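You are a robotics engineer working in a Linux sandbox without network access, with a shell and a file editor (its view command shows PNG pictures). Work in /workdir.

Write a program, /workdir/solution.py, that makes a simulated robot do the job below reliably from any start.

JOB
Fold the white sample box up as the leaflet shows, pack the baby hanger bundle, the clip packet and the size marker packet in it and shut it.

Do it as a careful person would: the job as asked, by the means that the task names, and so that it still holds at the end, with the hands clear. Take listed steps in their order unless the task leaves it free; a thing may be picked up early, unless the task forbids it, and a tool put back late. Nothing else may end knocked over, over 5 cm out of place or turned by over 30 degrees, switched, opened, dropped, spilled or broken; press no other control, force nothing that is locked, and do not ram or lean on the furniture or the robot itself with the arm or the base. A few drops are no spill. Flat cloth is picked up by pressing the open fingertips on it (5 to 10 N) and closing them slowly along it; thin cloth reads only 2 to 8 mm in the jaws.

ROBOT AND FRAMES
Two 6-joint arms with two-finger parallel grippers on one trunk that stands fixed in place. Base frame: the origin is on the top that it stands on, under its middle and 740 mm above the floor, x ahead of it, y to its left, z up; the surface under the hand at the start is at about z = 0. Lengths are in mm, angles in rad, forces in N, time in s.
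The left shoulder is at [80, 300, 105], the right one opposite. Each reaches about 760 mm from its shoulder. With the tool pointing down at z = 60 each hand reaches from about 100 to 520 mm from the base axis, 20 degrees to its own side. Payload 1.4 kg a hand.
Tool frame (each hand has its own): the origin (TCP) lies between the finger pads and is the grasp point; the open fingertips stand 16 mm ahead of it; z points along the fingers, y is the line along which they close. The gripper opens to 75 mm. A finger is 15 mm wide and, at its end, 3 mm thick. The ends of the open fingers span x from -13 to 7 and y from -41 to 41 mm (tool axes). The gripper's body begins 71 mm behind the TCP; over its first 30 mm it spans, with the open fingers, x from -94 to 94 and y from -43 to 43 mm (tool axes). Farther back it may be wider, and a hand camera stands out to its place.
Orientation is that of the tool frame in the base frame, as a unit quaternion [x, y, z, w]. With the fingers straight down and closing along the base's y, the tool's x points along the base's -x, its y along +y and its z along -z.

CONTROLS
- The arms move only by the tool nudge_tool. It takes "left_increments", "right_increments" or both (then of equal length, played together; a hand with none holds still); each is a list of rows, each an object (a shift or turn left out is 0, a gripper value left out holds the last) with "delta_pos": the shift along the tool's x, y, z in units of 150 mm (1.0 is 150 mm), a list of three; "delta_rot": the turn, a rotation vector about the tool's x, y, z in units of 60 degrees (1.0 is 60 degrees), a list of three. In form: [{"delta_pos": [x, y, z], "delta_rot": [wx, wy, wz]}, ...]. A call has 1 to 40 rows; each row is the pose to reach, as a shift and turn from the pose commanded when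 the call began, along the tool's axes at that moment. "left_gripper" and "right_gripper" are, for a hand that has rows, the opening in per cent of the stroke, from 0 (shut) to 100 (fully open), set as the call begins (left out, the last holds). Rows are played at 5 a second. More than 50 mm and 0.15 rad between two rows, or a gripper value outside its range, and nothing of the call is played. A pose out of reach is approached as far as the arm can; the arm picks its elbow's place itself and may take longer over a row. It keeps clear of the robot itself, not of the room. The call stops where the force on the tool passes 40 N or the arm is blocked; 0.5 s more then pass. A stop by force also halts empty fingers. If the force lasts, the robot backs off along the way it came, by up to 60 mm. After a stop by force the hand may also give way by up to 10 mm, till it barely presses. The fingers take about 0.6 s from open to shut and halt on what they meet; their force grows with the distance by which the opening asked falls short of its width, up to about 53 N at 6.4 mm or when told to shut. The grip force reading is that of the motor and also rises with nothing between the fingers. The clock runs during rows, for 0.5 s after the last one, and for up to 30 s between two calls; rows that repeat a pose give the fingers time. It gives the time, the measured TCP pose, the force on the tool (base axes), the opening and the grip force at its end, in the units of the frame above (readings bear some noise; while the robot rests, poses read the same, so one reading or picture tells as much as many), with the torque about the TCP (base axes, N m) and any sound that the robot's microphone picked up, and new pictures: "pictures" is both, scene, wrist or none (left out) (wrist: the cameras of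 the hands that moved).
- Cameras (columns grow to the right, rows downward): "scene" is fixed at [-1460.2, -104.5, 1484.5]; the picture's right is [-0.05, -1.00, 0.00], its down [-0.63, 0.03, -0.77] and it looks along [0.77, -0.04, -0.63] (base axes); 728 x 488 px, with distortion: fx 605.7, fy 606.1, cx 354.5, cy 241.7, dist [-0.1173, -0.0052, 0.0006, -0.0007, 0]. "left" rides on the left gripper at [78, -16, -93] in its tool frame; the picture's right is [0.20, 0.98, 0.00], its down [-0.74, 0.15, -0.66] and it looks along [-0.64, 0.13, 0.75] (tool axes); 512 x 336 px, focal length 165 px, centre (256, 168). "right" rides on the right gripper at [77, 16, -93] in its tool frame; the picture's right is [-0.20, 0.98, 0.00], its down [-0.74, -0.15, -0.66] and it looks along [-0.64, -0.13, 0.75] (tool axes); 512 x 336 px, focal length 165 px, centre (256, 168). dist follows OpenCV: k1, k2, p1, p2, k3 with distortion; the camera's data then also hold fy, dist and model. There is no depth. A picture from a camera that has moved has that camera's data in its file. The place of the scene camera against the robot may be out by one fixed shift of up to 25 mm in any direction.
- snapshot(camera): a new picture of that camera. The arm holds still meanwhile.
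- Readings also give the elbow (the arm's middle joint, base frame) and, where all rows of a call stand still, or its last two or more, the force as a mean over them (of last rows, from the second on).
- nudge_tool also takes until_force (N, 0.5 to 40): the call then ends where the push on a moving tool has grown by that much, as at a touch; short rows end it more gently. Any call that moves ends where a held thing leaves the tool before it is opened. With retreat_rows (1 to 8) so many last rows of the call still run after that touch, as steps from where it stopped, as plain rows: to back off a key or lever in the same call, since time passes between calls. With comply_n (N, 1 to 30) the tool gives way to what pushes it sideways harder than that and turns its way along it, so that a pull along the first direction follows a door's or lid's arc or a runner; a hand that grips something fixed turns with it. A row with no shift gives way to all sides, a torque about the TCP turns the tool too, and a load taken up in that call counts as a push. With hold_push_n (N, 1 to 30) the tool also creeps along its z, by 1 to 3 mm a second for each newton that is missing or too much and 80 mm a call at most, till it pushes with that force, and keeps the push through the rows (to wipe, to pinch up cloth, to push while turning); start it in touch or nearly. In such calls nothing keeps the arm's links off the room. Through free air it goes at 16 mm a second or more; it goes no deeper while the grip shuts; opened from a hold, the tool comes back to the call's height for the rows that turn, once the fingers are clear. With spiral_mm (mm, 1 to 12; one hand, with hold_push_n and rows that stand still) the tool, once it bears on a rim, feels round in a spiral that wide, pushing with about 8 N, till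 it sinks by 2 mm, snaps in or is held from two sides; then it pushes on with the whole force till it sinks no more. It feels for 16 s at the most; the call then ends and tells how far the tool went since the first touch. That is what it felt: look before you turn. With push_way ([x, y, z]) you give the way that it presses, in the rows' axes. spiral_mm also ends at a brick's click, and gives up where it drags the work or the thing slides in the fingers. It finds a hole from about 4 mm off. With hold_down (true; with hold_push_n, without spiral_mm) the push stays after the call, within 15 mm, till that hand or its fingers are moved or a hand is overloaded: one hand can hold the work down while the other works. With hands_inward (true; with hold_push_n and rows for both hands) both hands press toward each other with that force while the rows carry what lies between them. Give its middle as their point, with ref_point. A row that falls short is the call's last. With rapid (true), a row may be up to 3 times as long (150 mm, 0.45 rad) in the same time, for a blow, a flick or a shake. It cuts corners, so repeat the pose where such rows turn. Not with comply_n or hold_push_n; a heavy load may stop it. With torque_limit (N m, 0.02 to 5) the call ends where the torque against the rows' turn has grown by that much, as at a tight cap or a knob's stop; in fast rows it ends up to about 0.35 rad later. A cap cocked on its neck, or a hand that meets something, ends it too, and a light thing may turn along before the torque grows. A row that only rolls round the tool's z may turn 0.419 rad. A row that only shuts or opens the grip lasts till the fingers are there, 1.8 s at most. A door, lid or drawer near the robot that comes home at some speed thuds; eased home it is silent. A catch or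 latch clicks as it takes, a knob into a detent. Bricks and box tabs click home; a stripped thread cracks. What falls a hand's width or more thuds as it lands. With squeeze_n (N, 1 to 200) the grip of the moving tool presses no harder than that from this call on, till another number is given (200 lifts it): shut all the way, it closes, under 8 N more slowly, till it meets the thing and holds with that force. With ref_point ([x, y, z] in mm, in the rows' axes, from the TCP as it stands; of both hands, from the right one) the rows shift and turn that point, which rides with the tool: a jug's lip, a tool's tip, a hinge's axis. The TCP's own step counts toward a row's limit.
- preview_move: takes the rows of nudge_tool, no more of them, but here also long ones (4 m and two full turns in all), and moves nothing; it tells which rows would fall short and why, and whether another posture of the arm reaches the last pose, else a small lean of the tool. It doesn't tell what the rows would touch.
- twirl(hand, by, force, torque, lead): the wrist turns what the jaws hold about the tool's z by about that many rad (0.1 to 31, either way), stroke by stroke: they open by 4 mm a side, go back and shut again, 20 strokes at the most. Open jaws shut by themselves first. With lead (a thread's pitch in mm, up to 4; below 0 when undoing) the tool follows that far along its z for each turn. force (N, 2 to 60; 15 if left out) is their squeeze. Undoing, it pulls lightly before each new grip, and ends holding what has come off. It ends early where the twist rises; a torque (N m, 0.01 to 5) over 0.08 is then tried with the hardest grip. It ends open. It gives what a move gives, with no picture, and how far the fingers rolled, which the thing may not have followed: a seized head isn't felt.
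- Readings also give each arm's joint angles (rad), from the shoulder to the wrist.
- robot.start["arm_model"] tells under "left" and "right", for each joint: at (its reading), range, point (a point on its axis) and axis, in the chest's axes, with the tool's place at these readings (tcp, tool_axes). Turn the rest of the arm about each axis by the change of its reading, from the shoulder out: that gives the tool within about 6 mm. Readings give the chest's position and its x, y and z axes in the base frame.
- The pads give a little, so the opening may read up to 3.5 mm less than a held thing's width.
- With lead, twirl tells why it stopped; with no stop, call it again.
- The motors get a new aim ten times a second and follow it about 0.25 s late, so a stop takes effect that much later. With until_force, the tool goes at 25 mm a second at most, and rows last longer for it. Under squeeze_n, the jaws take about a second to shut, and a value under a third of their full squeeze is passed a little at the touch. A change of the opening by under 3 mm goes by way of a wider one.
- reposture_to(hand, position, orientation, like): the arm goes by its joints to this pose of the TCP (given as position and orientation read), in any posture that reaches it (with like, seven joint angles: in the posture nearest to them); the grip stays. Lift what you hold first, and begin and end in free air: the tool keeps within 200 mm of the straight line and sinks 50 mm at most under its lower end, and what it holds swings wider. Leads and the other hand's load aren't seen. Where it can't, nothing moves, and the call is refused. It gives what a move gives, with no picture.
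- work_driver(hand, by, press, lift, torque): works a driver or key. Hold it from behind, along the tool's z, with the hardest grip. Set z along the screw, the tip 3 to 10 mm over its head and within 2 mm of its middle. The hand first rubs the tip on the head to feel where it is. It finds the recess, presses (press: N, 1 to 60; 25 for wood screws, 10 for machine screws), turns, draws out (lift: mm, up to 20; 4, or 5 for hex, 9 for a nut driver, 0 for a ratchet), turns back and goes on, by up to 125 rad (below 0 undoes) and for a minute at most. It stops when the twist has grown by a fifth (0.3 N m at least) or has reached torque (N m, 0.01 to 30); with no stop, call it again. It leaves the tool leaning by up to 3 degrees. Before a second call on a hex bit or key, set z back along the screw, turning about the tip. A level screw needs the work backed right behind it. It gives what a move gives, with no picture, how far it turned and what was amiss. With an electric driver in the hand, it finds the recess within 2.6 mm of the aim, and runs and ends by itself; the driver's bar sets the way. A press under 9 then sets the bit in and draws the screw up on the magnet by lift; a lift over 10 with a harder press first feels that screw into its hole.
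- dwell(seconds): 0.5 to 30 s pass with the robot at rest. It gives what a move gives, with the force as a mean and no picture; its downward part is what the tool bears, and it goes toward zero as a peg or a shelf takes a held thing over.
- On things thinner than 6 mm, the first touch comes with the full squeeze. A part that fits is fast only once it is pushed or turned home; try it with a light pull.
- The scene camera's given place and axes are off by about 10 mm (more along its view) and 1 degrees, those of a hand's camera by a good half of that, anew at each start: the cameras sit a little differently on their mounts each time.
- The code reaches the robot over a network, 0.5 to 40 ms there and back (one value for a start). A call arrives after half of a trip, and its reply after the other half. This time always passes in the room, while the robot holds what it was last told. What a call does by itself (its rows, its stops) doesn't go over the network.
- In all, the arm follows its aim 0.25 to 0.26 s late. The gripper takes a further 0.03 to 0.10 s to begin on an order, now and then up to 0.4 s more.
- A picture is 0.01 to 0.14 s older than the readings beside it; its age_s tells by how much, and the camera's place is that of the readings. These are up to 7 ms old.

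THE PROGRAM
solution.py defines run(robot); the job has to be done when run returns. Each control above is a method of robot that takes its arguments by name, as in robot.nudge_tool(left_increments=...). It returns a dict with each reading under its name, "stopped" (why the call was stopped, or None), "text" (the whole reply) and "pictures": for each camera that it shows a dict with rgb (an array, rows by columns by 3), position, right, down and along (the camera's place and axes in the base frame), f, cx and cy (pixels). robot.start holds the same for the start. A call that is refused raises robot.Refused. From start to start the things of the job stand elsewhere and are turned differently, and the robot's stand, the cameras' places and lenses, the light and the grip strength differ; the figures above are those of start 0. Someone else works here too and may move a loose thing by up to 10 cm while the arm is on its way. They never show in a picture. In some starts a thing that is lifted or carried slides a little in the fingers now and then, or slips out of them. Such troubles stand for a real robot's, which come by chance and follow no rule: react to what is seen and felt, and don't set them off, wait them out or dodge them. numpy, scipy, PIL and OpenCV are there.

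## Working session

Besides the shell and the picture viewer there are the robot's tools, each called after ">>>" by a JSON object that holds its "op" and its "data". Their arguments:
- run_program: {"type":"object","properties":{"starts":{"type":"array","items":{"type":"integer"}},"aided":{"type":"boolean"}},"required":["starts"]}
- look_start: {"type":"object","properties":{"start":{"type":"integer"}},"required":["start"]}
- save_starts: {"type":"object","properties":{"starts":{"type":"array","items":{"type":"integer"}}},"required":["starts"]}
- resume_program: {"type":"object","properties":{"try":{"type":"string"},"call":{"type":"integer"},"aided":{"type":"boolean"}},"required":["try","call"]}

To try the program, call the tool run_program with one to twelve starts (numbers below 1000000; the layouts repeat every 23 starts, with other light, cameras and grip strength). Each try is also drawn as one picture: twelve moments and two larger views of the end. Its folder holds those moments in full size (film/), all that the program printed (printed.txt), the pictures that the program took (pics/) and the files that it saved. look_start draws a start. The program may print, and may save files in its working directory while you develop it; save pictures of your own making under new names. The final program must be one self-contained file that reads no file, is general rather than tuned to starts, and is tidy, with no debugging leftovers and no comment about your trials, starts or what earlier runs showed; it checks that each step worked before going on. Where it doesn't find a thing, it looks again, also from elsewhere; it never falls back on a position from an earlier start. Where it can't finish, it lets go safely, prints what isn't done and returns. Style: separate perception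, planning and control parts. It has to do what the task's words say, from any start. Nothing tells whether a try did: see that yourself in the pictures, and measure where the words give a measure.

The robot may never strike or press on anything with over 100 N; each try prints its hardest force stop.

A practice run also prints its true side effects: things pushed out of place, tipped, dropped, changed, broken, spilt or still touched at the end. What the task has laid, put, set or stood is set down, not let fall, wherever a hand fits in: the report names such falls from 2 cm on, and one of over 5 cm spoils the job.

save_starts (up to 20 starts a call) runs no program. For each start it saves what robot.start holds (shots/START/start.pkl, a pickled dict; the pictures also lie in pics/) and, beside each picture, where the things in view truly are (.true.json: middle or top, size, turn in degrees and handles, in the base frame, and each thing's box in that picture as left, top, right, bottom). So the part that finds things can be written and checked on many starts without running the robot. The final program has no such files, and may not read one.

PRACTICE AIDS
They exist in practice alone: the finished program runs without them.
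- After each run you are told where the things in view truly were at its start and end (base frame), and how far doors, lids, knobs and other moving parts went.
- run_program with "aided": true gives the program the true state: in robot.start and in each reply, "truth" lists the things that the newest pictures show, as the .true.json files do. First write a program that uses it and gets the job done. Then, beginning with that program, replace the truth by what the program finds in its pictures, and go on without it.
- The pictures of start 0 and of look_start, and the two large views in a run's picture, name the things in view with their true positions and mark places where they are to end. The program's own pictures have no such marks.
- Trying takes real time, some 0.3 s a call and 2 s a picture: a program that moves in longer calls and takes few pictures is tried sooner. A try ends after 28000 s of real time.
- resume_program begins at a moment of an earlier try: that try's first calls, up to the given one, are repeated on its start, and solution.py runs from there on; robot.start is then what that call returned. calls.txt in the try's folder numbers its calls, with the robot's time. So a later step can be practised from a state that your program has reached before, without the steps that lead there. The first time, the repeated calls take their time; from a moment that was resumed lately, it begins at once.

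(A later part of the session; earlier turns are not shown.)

>>> {"op": "run_program", "data": {"starts": [12,2,8,20,5], "aided": true}}

```text
start 12: the program ran to its end; ended at 360 s after 218 calls; force stops 0; side effects: none; picture: runs/059_start12/film.png
truly, at the start (base frame, mm): white sample box middle [320.0, -315.0, 2.0], turned 53.0 degrees; baby hanger bundle middle [210.0, 102.0, 8.0], turned 49.0 degrees; white sample box inside top [319.0, -314.0, 3.0], turned 53.0 degrees; clip packet middle [310.0, 314.0, 9.0], turned -21.0 degrees; size marker packet middle [537.0, -549.0, 9.0], turned -139.0 degrees; white sample box right side middle [405.0, -203.0, 2.0], turned to 0.0 degrees (shut 90.0, open 0.0); white sample box front wall middle [417.0, -388.0, 2.0], turned to -0.0 degrees (shut 90.0, open 0.0); white sample box right front ear middle [499.0, -274.0, 2.0], turned to -0.0 degrees (shut 90.0, open 0.0); white sample box wall top middle [443.0, -408.0, 2.0], turned to -0.0 degrees (shut 90.0, open 0.0); white sample box inner wall middle [468.0, -427.0, 2.0], turned to -0.0 degrees (shut 90.0, open 0.0); white sample box back wall middle [224.0, -242.0, 2.0], turned to -0.0 degrees (shut 90.0, open 0.0); white sample box right back ear middle [311.0, -132.0, 2.0], turned to 0.0 degrees (shut 90.0, open 0.0); leaflet middle [572.0, -137.0, 133.0], turned -34.0 degrees; white sample box left side middle [236.0, -427.0, 2.0], turned to 0.0 degrees (shut 90.0, open 0.0); white sample box left front ear middle [330.0, -498.0, 2.0], turned to -0.0 degrees (shut 90.0, open 0.0); white sample box left back ear middle [142.0, -356.0, 2.0], turned to 0.0 degrees (shut 90.0, open 0.0)
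truly, at the end (base frame, mm): white sample box middle [285.0, -362.0, 2.0], turned 52.0 degrees; baby hanger bundle middle [210.0, 102.0, 8.0], turned 49.0 degrees; white sample box inside top [284.0, -361.0, 3.0], turned 52.0 degrees; size marker packet middle [537.0, -549.0, 9.0], turned -139.0 degrees; white sample box front wall middle [381.0, -435.0, 2.0], turned to 0.0 degrees (shut 90.0, open 0.0); white sample box left side middle [199.0, -473.0, 4.0], turned to 5.7 degrees (shut 90.0, open 0.0); white sample box back wall middle [190.0, -288.0, 2.0], turned to -0.0 degrees (shut 90.0, open 0.0); white sample box wall top middle [406.0, -455.0, 2.0], turned to 0.0 degrees (shut 90.0, open 0.0); white sample box right side middle [371.0, -250.0, 2.0], turned to 0.0 degrees (shut 90.0, open 0.0); white sample box left front ear middle [292.0, -545.0, 4.0], turned to 0.0 degrees (shut 90.0, open 0.0); white sample box left back ear middle [106.0, -401.0, 4.0], turned to 0.1 degrees (shut 90.0, open 0.0); white sample box inner wall middle [432.0, -475.0, 2.0], turned to 0.0 degrees (shut 90.0, open 0.0); white sample box right front ear middle [464.0, -322.0, 2.0], turned to 0.0 degrees (shut 90.0, open 0.0); white sample box right back ear middle [278.0, -178.0, 2.0], turned to 0.1 degrees (shut 90.0, open 0.0); white sample box lid middle [98.0, -217.0, 2.0], turned to 0.0 degrees (shut 90.0, open 0.0); white sample box left lid wing middle [16.0, -318.0, 2.0], turned to 0.1 degrees (shut 90.0, open 0.0)
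truly, parts that move: white sample box right side turns from 90 (shut) to 0 (open) degrees: 0 at the start, 0 to 0 on the way, 0 at the end; white sample box front wall turns from 90 (shut) to 0 (open) degrees: -0 at the start, -0 to 0.1 on the way, 0 at the end; white sample box right front ear turns from 90 (shut) to 0 (open) degrees: -0 at the start, -0 to -0 on the way, 0 at the end; white sample box wall top turns from 90 (shut) to 0 (open) degrees: -0 at the start, -0 to -0 on the way, 0 at the end; white sample box inner wall turns from 90 (shut) to 0 (open) degrees: -0 at the start, -0 to -0 on the way, 0 at the end; white sample box back wall turns from 90 (shut) to 0 (open) degrees: -0 at the start, -0 to 0.1 on the way, -0 at the end; white sample box right back ear turns from 90 (shut) to 0 (open) degrees: 0 at the start, 0 to 0.1 on the way, 0.1 at the end; white sample box left side turns from 90 (shut) to 0 (open) degrees: 0 at the start, 0 to 7.4 on the way, 5.7 at the end
150 BAD look err(0.9 0.9 0.6) ls6+54 lfe0-9
166 BAD look err(0.7 1.1 0.6) ls6+60 lfe0-9 lbe0-4
179 BAD look err(1.0 0.3 0.5) ls6+60 lfe0-11 lbe0-3
192 BAD look err(1.0 0.4 0.5) ls6+53 lfe0-9
205 BAD look err(1.0 0.4 0.5) ls6+63 lfe0-11
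218 BAD look err(1.1 0.3 0.5) ls6+67 lfe0-12
218 FAIL step 2 Failure('8 tries did not do it') [('fold_sides', 2519), ('bring', 2466), ('until', 2455)]
218 sim 360 real 397 cpu 64 mem 243

start 2: the program ran to its end; ended at 1582 s after 933 calls; force stops 3, the hardest at 46 N; side effects: none; picture: runs/059_start2/film.png
truly, at the start (base frame, mm): white sample box middle [309.0, -381.0, 2.0], turned 74.0 degrees; baby hanger bundle middle [231.0, 64.0, 8.0], turned 11.0 degrees; white sample box inside top [308.0, -381.0, 3.0], turned 74.0 degrees; clip packet middle [361.0, 214.0, 9.0], turned -122.0 degrees; size marker packet middle [611.0, -510.0, 9.0], turned -92.0 degrees; white sample box right front ear middle [460.0, -277.0, 2.0], turned to -0.0 degrees (shut 90.0, open 0.0); white sample box right side middle [347.0, -245.0, 2.0], turned to 0.0 degrees (shut 90.0, open 0.0); white sample box front wall middle [426.0, -413.0, 2.0], turned to -0.0 degrees (shut 90.0, open 0.0); white sample box wall top middle [457.0, -422.0, 2.0], turned to -0.0 degrees (shut 90.0, open 0.0); white sample box inner wall middle [487.0, -431.0, 2.0], turned to -0.0 degrees (shut 90.0, open 0.0); white sample box right back ear middle [234.0, -214.0, 2.0], turned to 0.0 degrees (shut 90.0, open 0.0); leaflet middle [586.0, -162.0, 133.0], turned -52.0 degrees; white sample box back wall middle [193.0, -349.0, 2.0], turned to -0.0 degrees (shut 90.0, open 0.0); white sample box left front ear middle [385.0, -548.0, 2.0], turned to -0.0 degrees (shut 90.0, open 0.0); white sample box left side middle [271.0, -516.0, 2.0], turned to 0.0 degrees (shut 90.0, open 0.0); white sample box right lid wing middle [113.0, -192.0, 2.0], turned to 0.0 degrees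 (shut 90.0, open 0.0)
truly, at the end (base frame, mm): white sample box middle [276.0, -298.0, 2.0], turned 28.0 degrees; baby hanger bundle middle [231.0, 64.0, 8.0], turned 11.0 degrees; white sample box inside top [275.0, -297.0, 3.0], turned 28.0 degrees; clip packet middle [361.0, 214.0, 9.0], turned -122.0 degrees; size marker packet middle [157.0, -15.0, 9.0], turned 59.0 degrees; white sample box wall top middle [335.0, -411.0, 51.0], turned to 44.3 degrees (shut 90.0, open 0.0); white sample box inner wall middle [322.0, -386.0, 60.0], turned to 71.2 degrees (shut 90.0, open 0.0); white sample box front wall middle [327.0, -395.0, 24.0], turned to 51.8 degrees (shut 90.0, open 0.0); white sample box right front ear middle [393.0, -340.0, 32.0], turned to 84.8 degrees (shut 90.0, open 0.0); white sample box left front ear middle [245.0, -417.0, 32.0], turned to 85.8 degrees (shut 90.0, open 0.0); white sample box right side middle [376.0, -246.0, 31.0], turned to 86.8 degrees (shut 90.0, open 0.0); white sample box left side middle [177.0, -351.0, 31.0], turned to 88.1 degrees (shut 90.0, open 0.0); white sample box right back ear middle [307.0, -176.0, 32.0], turned to 79.5 degrees (shut 90.0, open 0.0); white sample box left back ear middle [160.0, -257.0, 32.0], turned to 84.3 degrees (shut 90.0, open 0.0); white sample box back wall middle [221.0, -195.0, 16.0], turned to 29.5 degrees (shut 90.0, open 0.0); leaflet middle [586.0, -162.0, 133.0], turned -52.0 degrees
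truly, parts that move: white sample box right front ear turns from 90 (shut) to 0 (open) degrees: -0 at the start, -32 to 131 on the way, 84.8 at the end; white sample box right side turns from 90 (shut) to 0 (open) degrees: 0 at the start, -0.1 to 149.1 on the way, 86.8 at the end; white sample box front wall turns from 90 (shut) to 0 (open) degrees: -0 at the start, -0.2 to 92.2 on the way, 51.8 at the end; white sample box wall top turns from 90 (shut) to 0 (open) degrees: -0 at the start, -3 to 86.6 on the way, 44.3 at the end; white sample box inner wall turns from 90 (shut) to 0 (open) degrees: -0 at the start, -0 to 143.6 on the way, 71.2 at the end; white sample box right back ear turns from 90 (shut) to 0 (open) degrees: 0 at the start, -32.4 to 132.5 on the way, 79.5 at the end; white sample box back wall turns from 90 (shut) to 0 (open) degrees: -0 at the start, -3.7 to 78.2 on the way, 29.5 at the end; white sample box left front ear turns from 90 (shut) to 0 (open) degrees: -0 at the start, -27.8 to 145.6 on the way, 85.8 at the end
803 BAD look err(-3.4 0.5 -0.6) fw90-10 wt79+10 iw100-11 lfe90-18 lbe84-6 rlw89+3
816 BAD look err(-0.2 1.9 0.2) fw90-10 wt79+10 iw100-11 lfe90-18
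847 BAD look err(-1.0 0.2 -0.3) fw90-11 wt79+10 iw100-11 lfe90-18
878 BAD look err(-1.5 -0.5 -0.0) wt79+10 iw100-11 lfe90-18
899 BAD look err(-0.8 -1.4 -0.3) fw90-7 wt79+10 iw100-11 lfe90-18
912 BAD look err(-0.6 1.4 0.1) fw90-3 wt79+9 iw100-11 lfe90-18
933 FAIL step 10 Failure('the box is not to be seen') [('fold_back_wall', 2570), ('fold', 2460), ('until', 2453), ('look', 1987)]
933 sim 1582 real 1933 cpu 159 mem 248

start 8: the program ran to its end; ended at 727 s after 450 calls; force stops 0; side effects: samples lid is still touched; picture: runs/059_start8/film.png
truly, at the start (base frame, mm): white sample box middle [287.0, -386.0, 2.0], turned 28.0 degrees; baby hanger bundle middle [228.0, 221.0, 8.0], turned -35.0 degrees; white sample box inside top [287.0, -385.0, 3.0], turned 28.0 degrees; clip packet middle [458.0, 125.0, 9.0], turned -157.0 degrees; size marker packet middle [655.0, -605.0, 9.0], turned 91.0 degrees; white sample box right side middle [412.0, -321.0, 2.0], turned to 0.0 degrees (shut 90.0, open 0.0); white sample box right back ear middle [358.0, -217.0, 2.0], turned to 0.0 degrees (shut 90.0, open 0.0); white sample box right front ear middle [466.0, -425.0, 2.0], turned to -0.0 degrees (shut 90.0, open 0.0); leaflet middle [574.0, -195.0, 133.0], turned -44.0 degrees; white sample box back wall middle [231.0, -279.0, 2.0], turned to -0.0 degrees (shut 90.0, open 0.0); white sample box front wall middle [343.0, -493.0, 2.0], turned to -0.0 degrees (shut 90.0, open 0.0); white sample box right lid wing middle [291.0, -113.0, 2.0], turned to 0.0 degrees (shut 90.0, open 0.0); white sample box wall top middle [358.0, -522.0, 2.0], turned to -0.0 degrees (shut 90.0, open 0.0); white sample box lid middle [178.0, -177.0, 2.0],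 turned to 0.0 degrees (shut 90.0, open 0.0); white sample box inner wall middle [373.0, -550.0, 2.0], turned to -0.0 degrees (shut 90.0, open 0.0); white sample box left side middle [163.0, -451.0, 2.0], turned to 0.0 degrees (shut 90.0, open 0.0)
truly, at the end (base frame, mm): white sample box middle [289.0, -405.0, 2.0], turned 47.0 degrees; baby hanger bundle middle [228.0, 221.0, 8.0], turned -35.0 degrees; white sample box inside top [288.0, -404.0, 3.0], turned 47.0 degrees; clip packet middle [458.0, 125.0, 9.0], turned -157.0 degrees; size marker packet middle [655.0, -605.0, 9.0], turned 91.0 degrees; white sample box lid middle [116.0, -245.0, 2.0], turned to 0.0 degrees (shut 90.0, open 0.0); white sample box right lid wing middle [201.0, -147.0, 2.0], turned to 0.1 degrees (shut 90.0, open 0.0); white sample box lid flap middle [34.0, -170.0, 2.0], turned to 0.0 degrees (shut 90.0, open 0.0); white sample box front wall middle [378.0, -487.0, 2.0], turned to -0.0 degrees (shut 90.0, open 0.0); white sample box inner wall middle [413.0, -518.0, 28.0], turned to 60.9 degrees (shut 90.0, open 0.0); white sample box left front ear middle [293.0, -573.0, 30.0], turned to -14.0 degrees (shut 90.0, open 0.0); white sample box back wall middle [201.0, -323.0, 2.0], turned to -0.0 degrees (shut 90.0, open 0.0); white sample box wall top middle [402.0, -509.0, 2.0], turned to 5.6 degrees (shut 90.0, open 0.0); white sample box right back ear middle [285.0, -237.0, 30.0], turned to -14.7 degrees (shut 90.0, open 0.0); white sample box left side middle [212.0, -489.0, 31.0], turned to 84.6 degrees (shut 90.0, open 0.0); white sample box right front ear middle [457.0, -395.0, 30.0], turned to -14.6 degrees (shut 90.0, open 0.0)
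truly, parts that move: white sample box right side turns from 90 (shut) to 0 (open) degrees: 0 at the start, 0 to 149.1 on the way, 86.5 at the end; white sample box right back ear turns from 90 (shut) to 0 (open) degrees: 0 at the start, -32.3 to 0.1 on the way, -14.7 at the end; white sample box right front ear turns from 90 (shut) to 0 (open) degrees: -0 at the start, -31.9 to 0.1 on the way, -14.6 at the end; white sample box back wall turns from 90 (shut) to 0 (open) degrees: -0 at the start, -0.3 to 0.2 on the way, -0 at the end; white sample box front wall turns from 90 (shut) to 0 (open) degrees: -0 at the start, -0.9 to 0.3 on the way, -0 at the end; white sample box right lid wing turns from 90 (shut) to 0 (open) degrees: 0 at the start, 0 to 0.1 on the way, 0.1 at the end; white sample box wall top turns from 90 (shut) to 0 (open) degrees: -0 at the start, -0.1 to 17.4 on the way, 5.6 at the end; white sample box lid turns from 90 (shut) to 0 (open) degrees: 0 at the start, -0.1 to 0.2 on the way, 0 at the end
429 trying again, as a move fell short
435   !! left hand out of reach, approached as far as the arm can: row 4 (row 4: the arm would meet the robot's body; short by 14.0 mm and 0.052 rad)
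436 trying again, as a move fell short
441 BAD look err(0.7 0.3 0.7) wt6-6 iw61+8 ls85-23 lfe-14-4 lbe-14+4
442   !! left hand out of reach, approached as far as the arm can: row 4 (row 4: the arm would meet the robot's body; short by 5.0 mm and 0.017 rad)
443 trying again, as a move fell short
450 FAIL step 4 Failure('5 tries did not do it') [('fold_front_ears', 2542), ('fold_ears', 2538), ('fold', 2460), ('until', 2455)]
450 sim 727 real 808 cpu 100 mem 253

start 20: the program ran to its end; ended at 1352 s after 765 calls; force stops 0; side effects: none; picture: runs/059_start20/film.png
truly, at the start (base frame, mm): white sample box middle [286.0, -379.0, 2.0], turned 41.0 degrees; baby hanger bundle middle [139.0, 132.0, 8.0], turned -159.0 degrees; white sample box inside top [285.0, -378.0, 3.0], turned 41.0 degrees; clip packet middle [374.0, 86.0, 9.0], turned -149.0 degrees; size marker packet middle [676.0, -612.0, 9.0], turned -82.0 degrees; white sample box right side middle [392.0, -287.0, 2.0], turned to 0.0 degrees (shut 90.0, open 0.0); white sample box right front ear middle [469.0, -376.0, 2.0], turned to -0.0 degrees (shut 90.0, open 0.0); white sample box right back ear middle [315.0, -198.0, 2.0], turned to 0.0 degrees (shut 90.0, open 0.0); white sample box front wall middle [365.0, -470.0, 2.0], turned to -0.0 degrees (shut 90.0, open 0.0); white sample box back wall middle [207.0, -288.0, 2.0], turned to -0.0 degrees (shut 90.0, open 0.0); white sample box wall top middle [386.0, -495.0, 2.0], turned to -0.0 degrees (shut 90.0, open 0.0); leaflet middle [603.0, -158.0, 133.0], turned -29.0 degrees; white sample box inner wall middle [407.0, -519.0, 2.0], turned to -0.0 degrees (shut 90.0, open 0.0); white sample box right lid wing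 middle [227.0, -112.0, 2.0], turned to 0.0 degrees (shut 90.0, open 0.0); white sample box left side middle [179.0, -471.0, 2.0], turned to 0.0 degrees (shut 90.0, open 0.0); white sample box lid middle [131.0, -200.0, 2.0], turned to 0.0 degrees (shut 90.0, open 0.0)
truly, at the end (base frame, mm): white sample box middle [421.0, -386.0, 2.0], turned 63.0 degrees; baby hanger bundle middle [139.0, 132.0, 8.0], turned -159.0 degrees; white sample box inside top [420.0, -385.0, 3.0], turned 63.0 degrees; clip packet middle [374.0, 86.0, 9.0], turned -149.0 degrees; size marker packet middle [669.0, -614.0, 9.0], turned -83.0 degrees; white sample box right lid wing middle [267.0, -161.0, 2.0], turned to 1.4 degrees (shut 90.0, open 0.0); white sample box lid middle [211.0, -278.0, 2.0], turned to 0.3 degrees (shut 90.0, open 0.0); white sample box lid flap middle [112.0, -227.0, 2.0], turned to 0.2 degrees (shut 90.0, open 0.0); white sample box right back ear middle [375.0, -269.0, 31.0], turned to 78.4 degrees (shut 90.0, open 0.0); white sample box back wall middle [314.0, -331.0, 2.0], turned to -0.4 degrees (shut 90.0, open 0.0); white sample box right side middle [472.0, -286.0, 31.0], turned to 89.0 degrees (shut 90.0, open 0.0); white sample box left lid wing middle [148.0, -392.0, 2.0], turned to 0.3 degrees (shut 90.0, open 0.0); white sample box left back ear middle [303.0, -417.0, 31.0], turned to 84.9 degrees (shut 90.0, open 0.0); leaflet middle [604.0, -157.0, 133.0], turned -30.0 degrees; white sample box right front ear middle [538.0, -353.0, 31.0], turned to 89.6 degrees (shut 90.0, open 0.0); white sample box left side middle [370.0, -485.0, 31.0], turned to 90.4 degrees (shut 90.0, open 0.0)
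truly, parts that move: white sample box right side turns from 90 (shut) to 0 (open) degrees: 0 at the start, 0 to 148.6 on the way, 89 at the end; white sample box right front ear turns from 90 (shut) to 0 (open) degrees: -0 at the start, -30 to 151.2 on the way, 89.6 at the end; white sample box right back ear turns from 90 (shut) to 0 (open) degrees: 0 at the start, -30.4 to 132.8 on the way, 78.4 at the end; white sample box front wall turns from 90 (shut) to 0 (open) degrees: -0 at the start, -0.3 to 91.1 on the way, 89.5 at the end; white sample box back wall turns from 90 (shut) to 0 (open) degrees: -0 at the start, -5.5 to 7.1 on the way, -0.4 at the end; white sample box wall top turns from 90 (shut) to 0 (open) degrees: -0 at the start, -1.7 to 87.3 on the way, 85.9 at the end; white sample box inner wall turns from 90 (shut) to 0 (open) degrees: -0 at the start, -0 to 129.9 on the way, 93.4 at the end; white sample box right lid wing turns from 90 (shut) to 0 (open) degrees: 0 at the start, 0 to 1.9 on the way, 1.4 at the end
272 BAD look err(0.4 -1.4 -0.3) rfe-14+17 rbe-14+3
444 BAD look err(0.9 -0.7 0.2) iw58+3 lfe56-56
458 BAD look err(0.7 0.7 0.6) lfe60-61
550 BAD look err(0.4 -1.6 0.3) wt7+17 iw73-3
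765 FAIL step 8 Failure('6 tries did not do it') [('fold_wings', 2558), ('make_room', 2509), ('until', 2455)]
765 sim 1352 real 1544 cpu 159 mem 251

start 5: the program ran to its end; ended at 884 s after 535 calls; force stops 1, the hardest at 40 N; side effects: samples lid is still touched; picture: runs/059_start5/film.png
truly, at the start (base frame, mm): white sample box middle [318.0, -479.0, 2.0], turned 41.0 degrees; baby hanger bundle middle [278.0, 202.0, 8.0], turned -120.0 degrees; white sample box inside top [317.0, -477.0, 3.0], turned 41.0 degrees; clip packet middle [464.0, 122.0, 9.0], turned -154.0 degrees; size marker packet middle [620.0, -501.0, 9.0], turned -106.0 degrees; white sample box left side middle [211.0, -570.0, 2.0], turned to 0.0 degrees (shut 90.0, open 0.0); white sample box left front ear middle [288.0, -660.0, 2.0], turned to -0.0 degrees (shut 90.0, open 0.0); white sample box left back ear middle [134.0, -481.0, 2.0], turned to 0.0 degrees (shut 90.0, open 0.0); white sample box front wall middle [396.0, -570.0, 2.0], turned to -0.0 degrees (shut 90.0, open 0.0); white sample box wall top middle [417.0, -595.0, 2.0], turned to -0.0 degrees (shut 90.0, open 0.0); white sample box inner wall middle [438.0, -619.0, 2.0], turned to -0.0 degrees (shut 90.0, open 0.0); white sample box back wall middle [239.0, -387.0, 2.0], turned to -0.0 degrees (shut 90.0, open 0.0); white sample box left lid wing middle [63.0, -381.0, 2.0], turned to 0.0 degrees (shut 90.0, open 0.0); white sample box lid middle [164.0, -299.0, 2.0], turned to 0.0 degrees (shut 90.0, open 0.0); white sample box right side middle [424.0, -387.0, 2.0], turned to 0.0 degrees (shut 90.0, open 0.0); white sample box right front ear middle [501.0, -477.0, 2.0], turned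 to -0.0 degrees (shut 90.0, open 0.0)
truly, at the end (base frame, mm): white sample box middle [292.0, -435.0, 2.0], turned 46.0 degrees; baby hanger bundle middle [278.0, 202.0, 8.0], turned -120.0 degrees; white sample box inside top [290.0, -434.0, 3.0], turned 46.0 degrees; clip packet middle [464.0, 122.0, 9.0], turned -154.0 degrees; size marker packet middle [620.0, -501.0, 9.0], turned -106.0 degrees; white sample box lid middle [122.0, -271.0, 2.0], turned to 0.0 degrees (shut 90.0, open 0.0); white sample box right lid wing middle [209.0, -175.0, 2.0], turned to 0.2 degrees (shut 90.0, open 0.0); white sample box left side middle [214.0, -516.0, 31.0], turned to 88.8 degrees (shut 90.0, open 0.0); white sample box lid flap middle [42.0, -194.0, 2.0], turned to 0.1 degrees (shut 90.0, open 0.0); white sample box left front ear middle [299.0, -557.0, 31.0], turned to 86.4 degrees (shut 90.0, open 0.0); white sample box back wall middle [205.0, -351.0, 2.0], turned to -0.0 degrees (shut 90.0, open 0.0); white sample box right back ear middle [290.0, -269.0, 30.0], turned to -10.4 degrees (shut 90.0, open 0.0); white sample box inner wall middle [363.0, -504.0, 61.0], turned to 74.3 degrees (shut 90.0, open 0.0); white sample box left back ear middle [124.0, -441.0, 30.0], turned to -16.5 degrees (shut 90.0, open 0.0); white sample box left lid wing middle [29.0, -361.0, 2.0], turned to 0.5 degrees (shut 90.0, open 0.0); white sample box wall top middle [383.0, -524.0, 51.0], turned to 38.5 degrees (shut 90.0, open 0.0)
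truly, parts that move: white sample box left side turns from 90 (shut) to 0 (open) degrees: 0 at the start, -0.1 to 149.9 on the way, 88.8 at the end; white sample box left front ear turns from 90 (shut) to 0 (open) degrees: -0 at the start, -35.5 to 143.6 on the way, 86.4 at the end; white sample box left back ear turns from 90 (shut) to 0 (open) degrees: 0 at the start, -35.9 to 0.1 on the way, -16.5 at the end; white sample box front wall turns from 90 (shut) to 0 (open) degrees: -0 at the start, -0.1 to 90.6 on the way, 51.9 at the end; white sample box wall top turns from 90 (shut) to 0 (open) degrees: -0 at the start, -0.5 to 71 on the way, 38.5 at the end; white sample box inner wall turns from 90 (shut) to 0 (open) degrees: -0 at the start, -0 to 131.6 on the way, 74.3 at the end; white sample box back wall turns from 90 (shut) to 0 (open) degrees: -0 at the start, -3.1 to 4.3 on the way, -0 at the end; white sample box left lid wing turns from 90 (shut) to 0 (open) degrees: 0 at the start, 0 to 0.7 on the way, 0.5 at the end
511   !! left hand out of reach, approached as far as the arm can: row 5 (row 5: the arm would meet the robot's body; short by 15.0 mm and 0.052 rad)
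512 trying again, as a move fell short
520   !! left hand out of reach, approached as far as the arm can: row 4 (row 4: the arm would meet the robot's body; short by 4.0 mm and 0.017 rad)
521 trying again, as a move fell short
529   !! left hand out of reach, approached as far as the arm can: row 4 (row 4: the arm would meet the robot's body; short by 12.0 mm and 0.035 rad)
530 trying again, as a move fell short
535 FAIL step 6 Failure('4 tries did not do it') [('lock_front', 2549), ('fold', 2460), ('until', 2455)]
535 sim 884 real 991 cpu 102 mem 251
```

>>> {"op": "resume_program", "data": {"try": "052_start12", "call": 469, "aided": true}}

```text
start 12: the program ran to its end; ended at 1042 s after 4 calls; force stops 0; side effects: samples front is still touched; samples inner is still touched; picture: runs/060_start12/film.png
truly, at the start (base frame, mm): white sample box middle [320.0, -315.0, 2.0], turned 53.0 degrees; baby hanger bundle middle [210.0, 102.0, 8.0], turned 49.0 degrees; white sample box inside top [319.0, -314.0, 3.0], turned 53.0 degrees; clip packet middle [310.0, 314.0, 9.0], turned -21.0 degrees; size marker packet middle [537.0, -549.0, 9.0], turned -139.0 degrees; white sample box right side middle [405.0, -203.0, 2.0], turned to 0.0 degrees (shut 90.0, open 0.0); white sample box front wall middle [417.0, -388.0, 2.0], turned to -0.0 degrees (shut 90.0, open 0.0); white sample box right front ear middle [499.0, -274.0, 2.0], turned to -0.0 degrees (shut 90.0, open 0.0); white sample box wall top middle [443.0, -408.0, 2.0], turned to -0.0 degrees (shut 90.0, open 0.0); white sample box inner wall middle [468.0, -427.0, 2.0], turned to -0.0 degrees (shut 90.0, open 0.0); white sample box back wall middle [224.0, -242.0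, 2.0], turned to -0.0 degrees (shut 90.0, open 0.0); white sample box right back ear middle [311.0, -132.0, 2.0], turned to 0.0 degrees (shut 90.0, open 0.0); leaflet middle [572.0, -137.0, 133.0], turned -34.0 degrees; white sample box left side middle [236.0, -427.0, 2.0], turned to 0.0 degrees (shut 90.0, open 0.0); white sample box left front ear middle [330.0, -498.0, 2.0], turned to -0.0 degrees (shut 90.0, open 0.0); white sample box left back ear middle [142.0, -356.0, 2.0], turned to 0.0 degrees (shut 90.0, open 0.0)
truly, at the end (base frame, mm): white sample box middle [340.0, -368.0, 5.0], turned 30.0 degrees; baby hanger bundle middle [210.0, 102.0, 8.0], turned 49.0 degrees; white sample box inside top [339.0, -367.0, 7.0], turned 30.0 degrees; clip packet middle [310.0, 314.0, 9.0], turned -21.0 degrees; size marker packet middle [559.0, -602.0, 9.0], turned -133.0 degrees; white sample box inner wall middle [382.0, -442.0, 36.0], turned to 95.1 degrees (shut 90.0, open 0.0); white sample box front wall middle [386.0, -448.0, 35.0], turned to 89.6 degrees (shut 90.0, open 0.0); white sample box wall top middle [384.0, -445.0, 64.0], turned to 85.4 degrees (shut 90.0, open 0.0); white sample box right side middle [436.0, -312.0, 35.0], turned to 89.1 degrees (shut 90.0, open 0.0); white sample box left side middle [243.0, -425.0, 34.0], turned to 89.1 degrees (shut 90.0, open 0.0); white sample box right back ear middle [365.0, -248.0, 34.0], turned to 85.2 degrees (shut 90.0, open 0.0); white sample box left back ear middle [223.0, -332.0, 33.0], turned to 85.9 degrees (shut 90.0, open 0.0); white sample box back wall middle [281.0, -268.0, 19.0], turned to 31.5 degrees (shut 90.0, open 0.0); white sample box lid middle [231.0, -182.0, 78.0], turned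 to -1.0 degrees (shut 90.0, open 0.0); white sample box right lid wing middle [328.0, -135.0, 100.0], turned to 89.7 degrees (shut 90.0, open 0.0); white sample box left lid wing middle [144.0, -241.0, 99.0], turned to 94.7 degrees (shut 90.0, open 0.0)
truly, parts that move: white sample box right side turns from 90 (shut) to 0 (open) degrees: 0 at the start, 0 to 149.4 on the way, 89.1 at the end; white sample box front wall turns from 90 (shut) to 0 (open) degrees: -0 at the start, -0.5 to 90.5 on the way, 89.6 at the end; white sample box right front ear turns from 90 (shut) to 0 (open) degrees: -0 at the start, -33.1 to 149.8 on the way, 89.6 at the end; white sample box wall top turns from 90 (shut) to 0 (open) degrees: -0 at the start, -0.9 to 89.4 on the way, 85.4 at the end; white sample box inner wall turns from 90 (shut) to 0 (open) degrees: -0 at the start, -0 to 126.3 on the way, 95.1 at the end; white sample box back wall turns from 90 (shut) to 0 (open) degrees: -0 at the start, -6.5 to 86.3 on the way, 31.5 at the end; white sample box right back ear turns from 90 (shut) to 0 (open) degrees: 0 at the start, -33.5 to 147.2 on the way, 85.2 at the end; white sample box left side turns from 90 (shut) to 0 (open) degrees: 0 at the start, 0 to 152.1 on the way, 89.1 at the end
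78 FAIL step 2 KeyError('left_orientation') [('experiment', 2735), ('take', 1704), ('update', 1773)]
78 sim 1042 real 8 cpu 2 mem 148
```

```bash
cd /workdir && wc -l src/*.py && ls runs | tail -20
```

```text
   408 src/a_geometry.py
   494 src/b_perception.py
   773 src/c_planning.py
   206 src/d_control.py
   154 src/e_looking.py
   374 src/f_skills.py
   185 src/g_job.py
  2594 total
051_start12
052_start12
053_start12
054_start12
055_start12
056_start12
056_start6
057_start12
057_start2
057_start8
058_start12
058_start2
058_start20
058_start8
059_start12
059_start2
059_start20
059_start5
059_start8
060_start12
```

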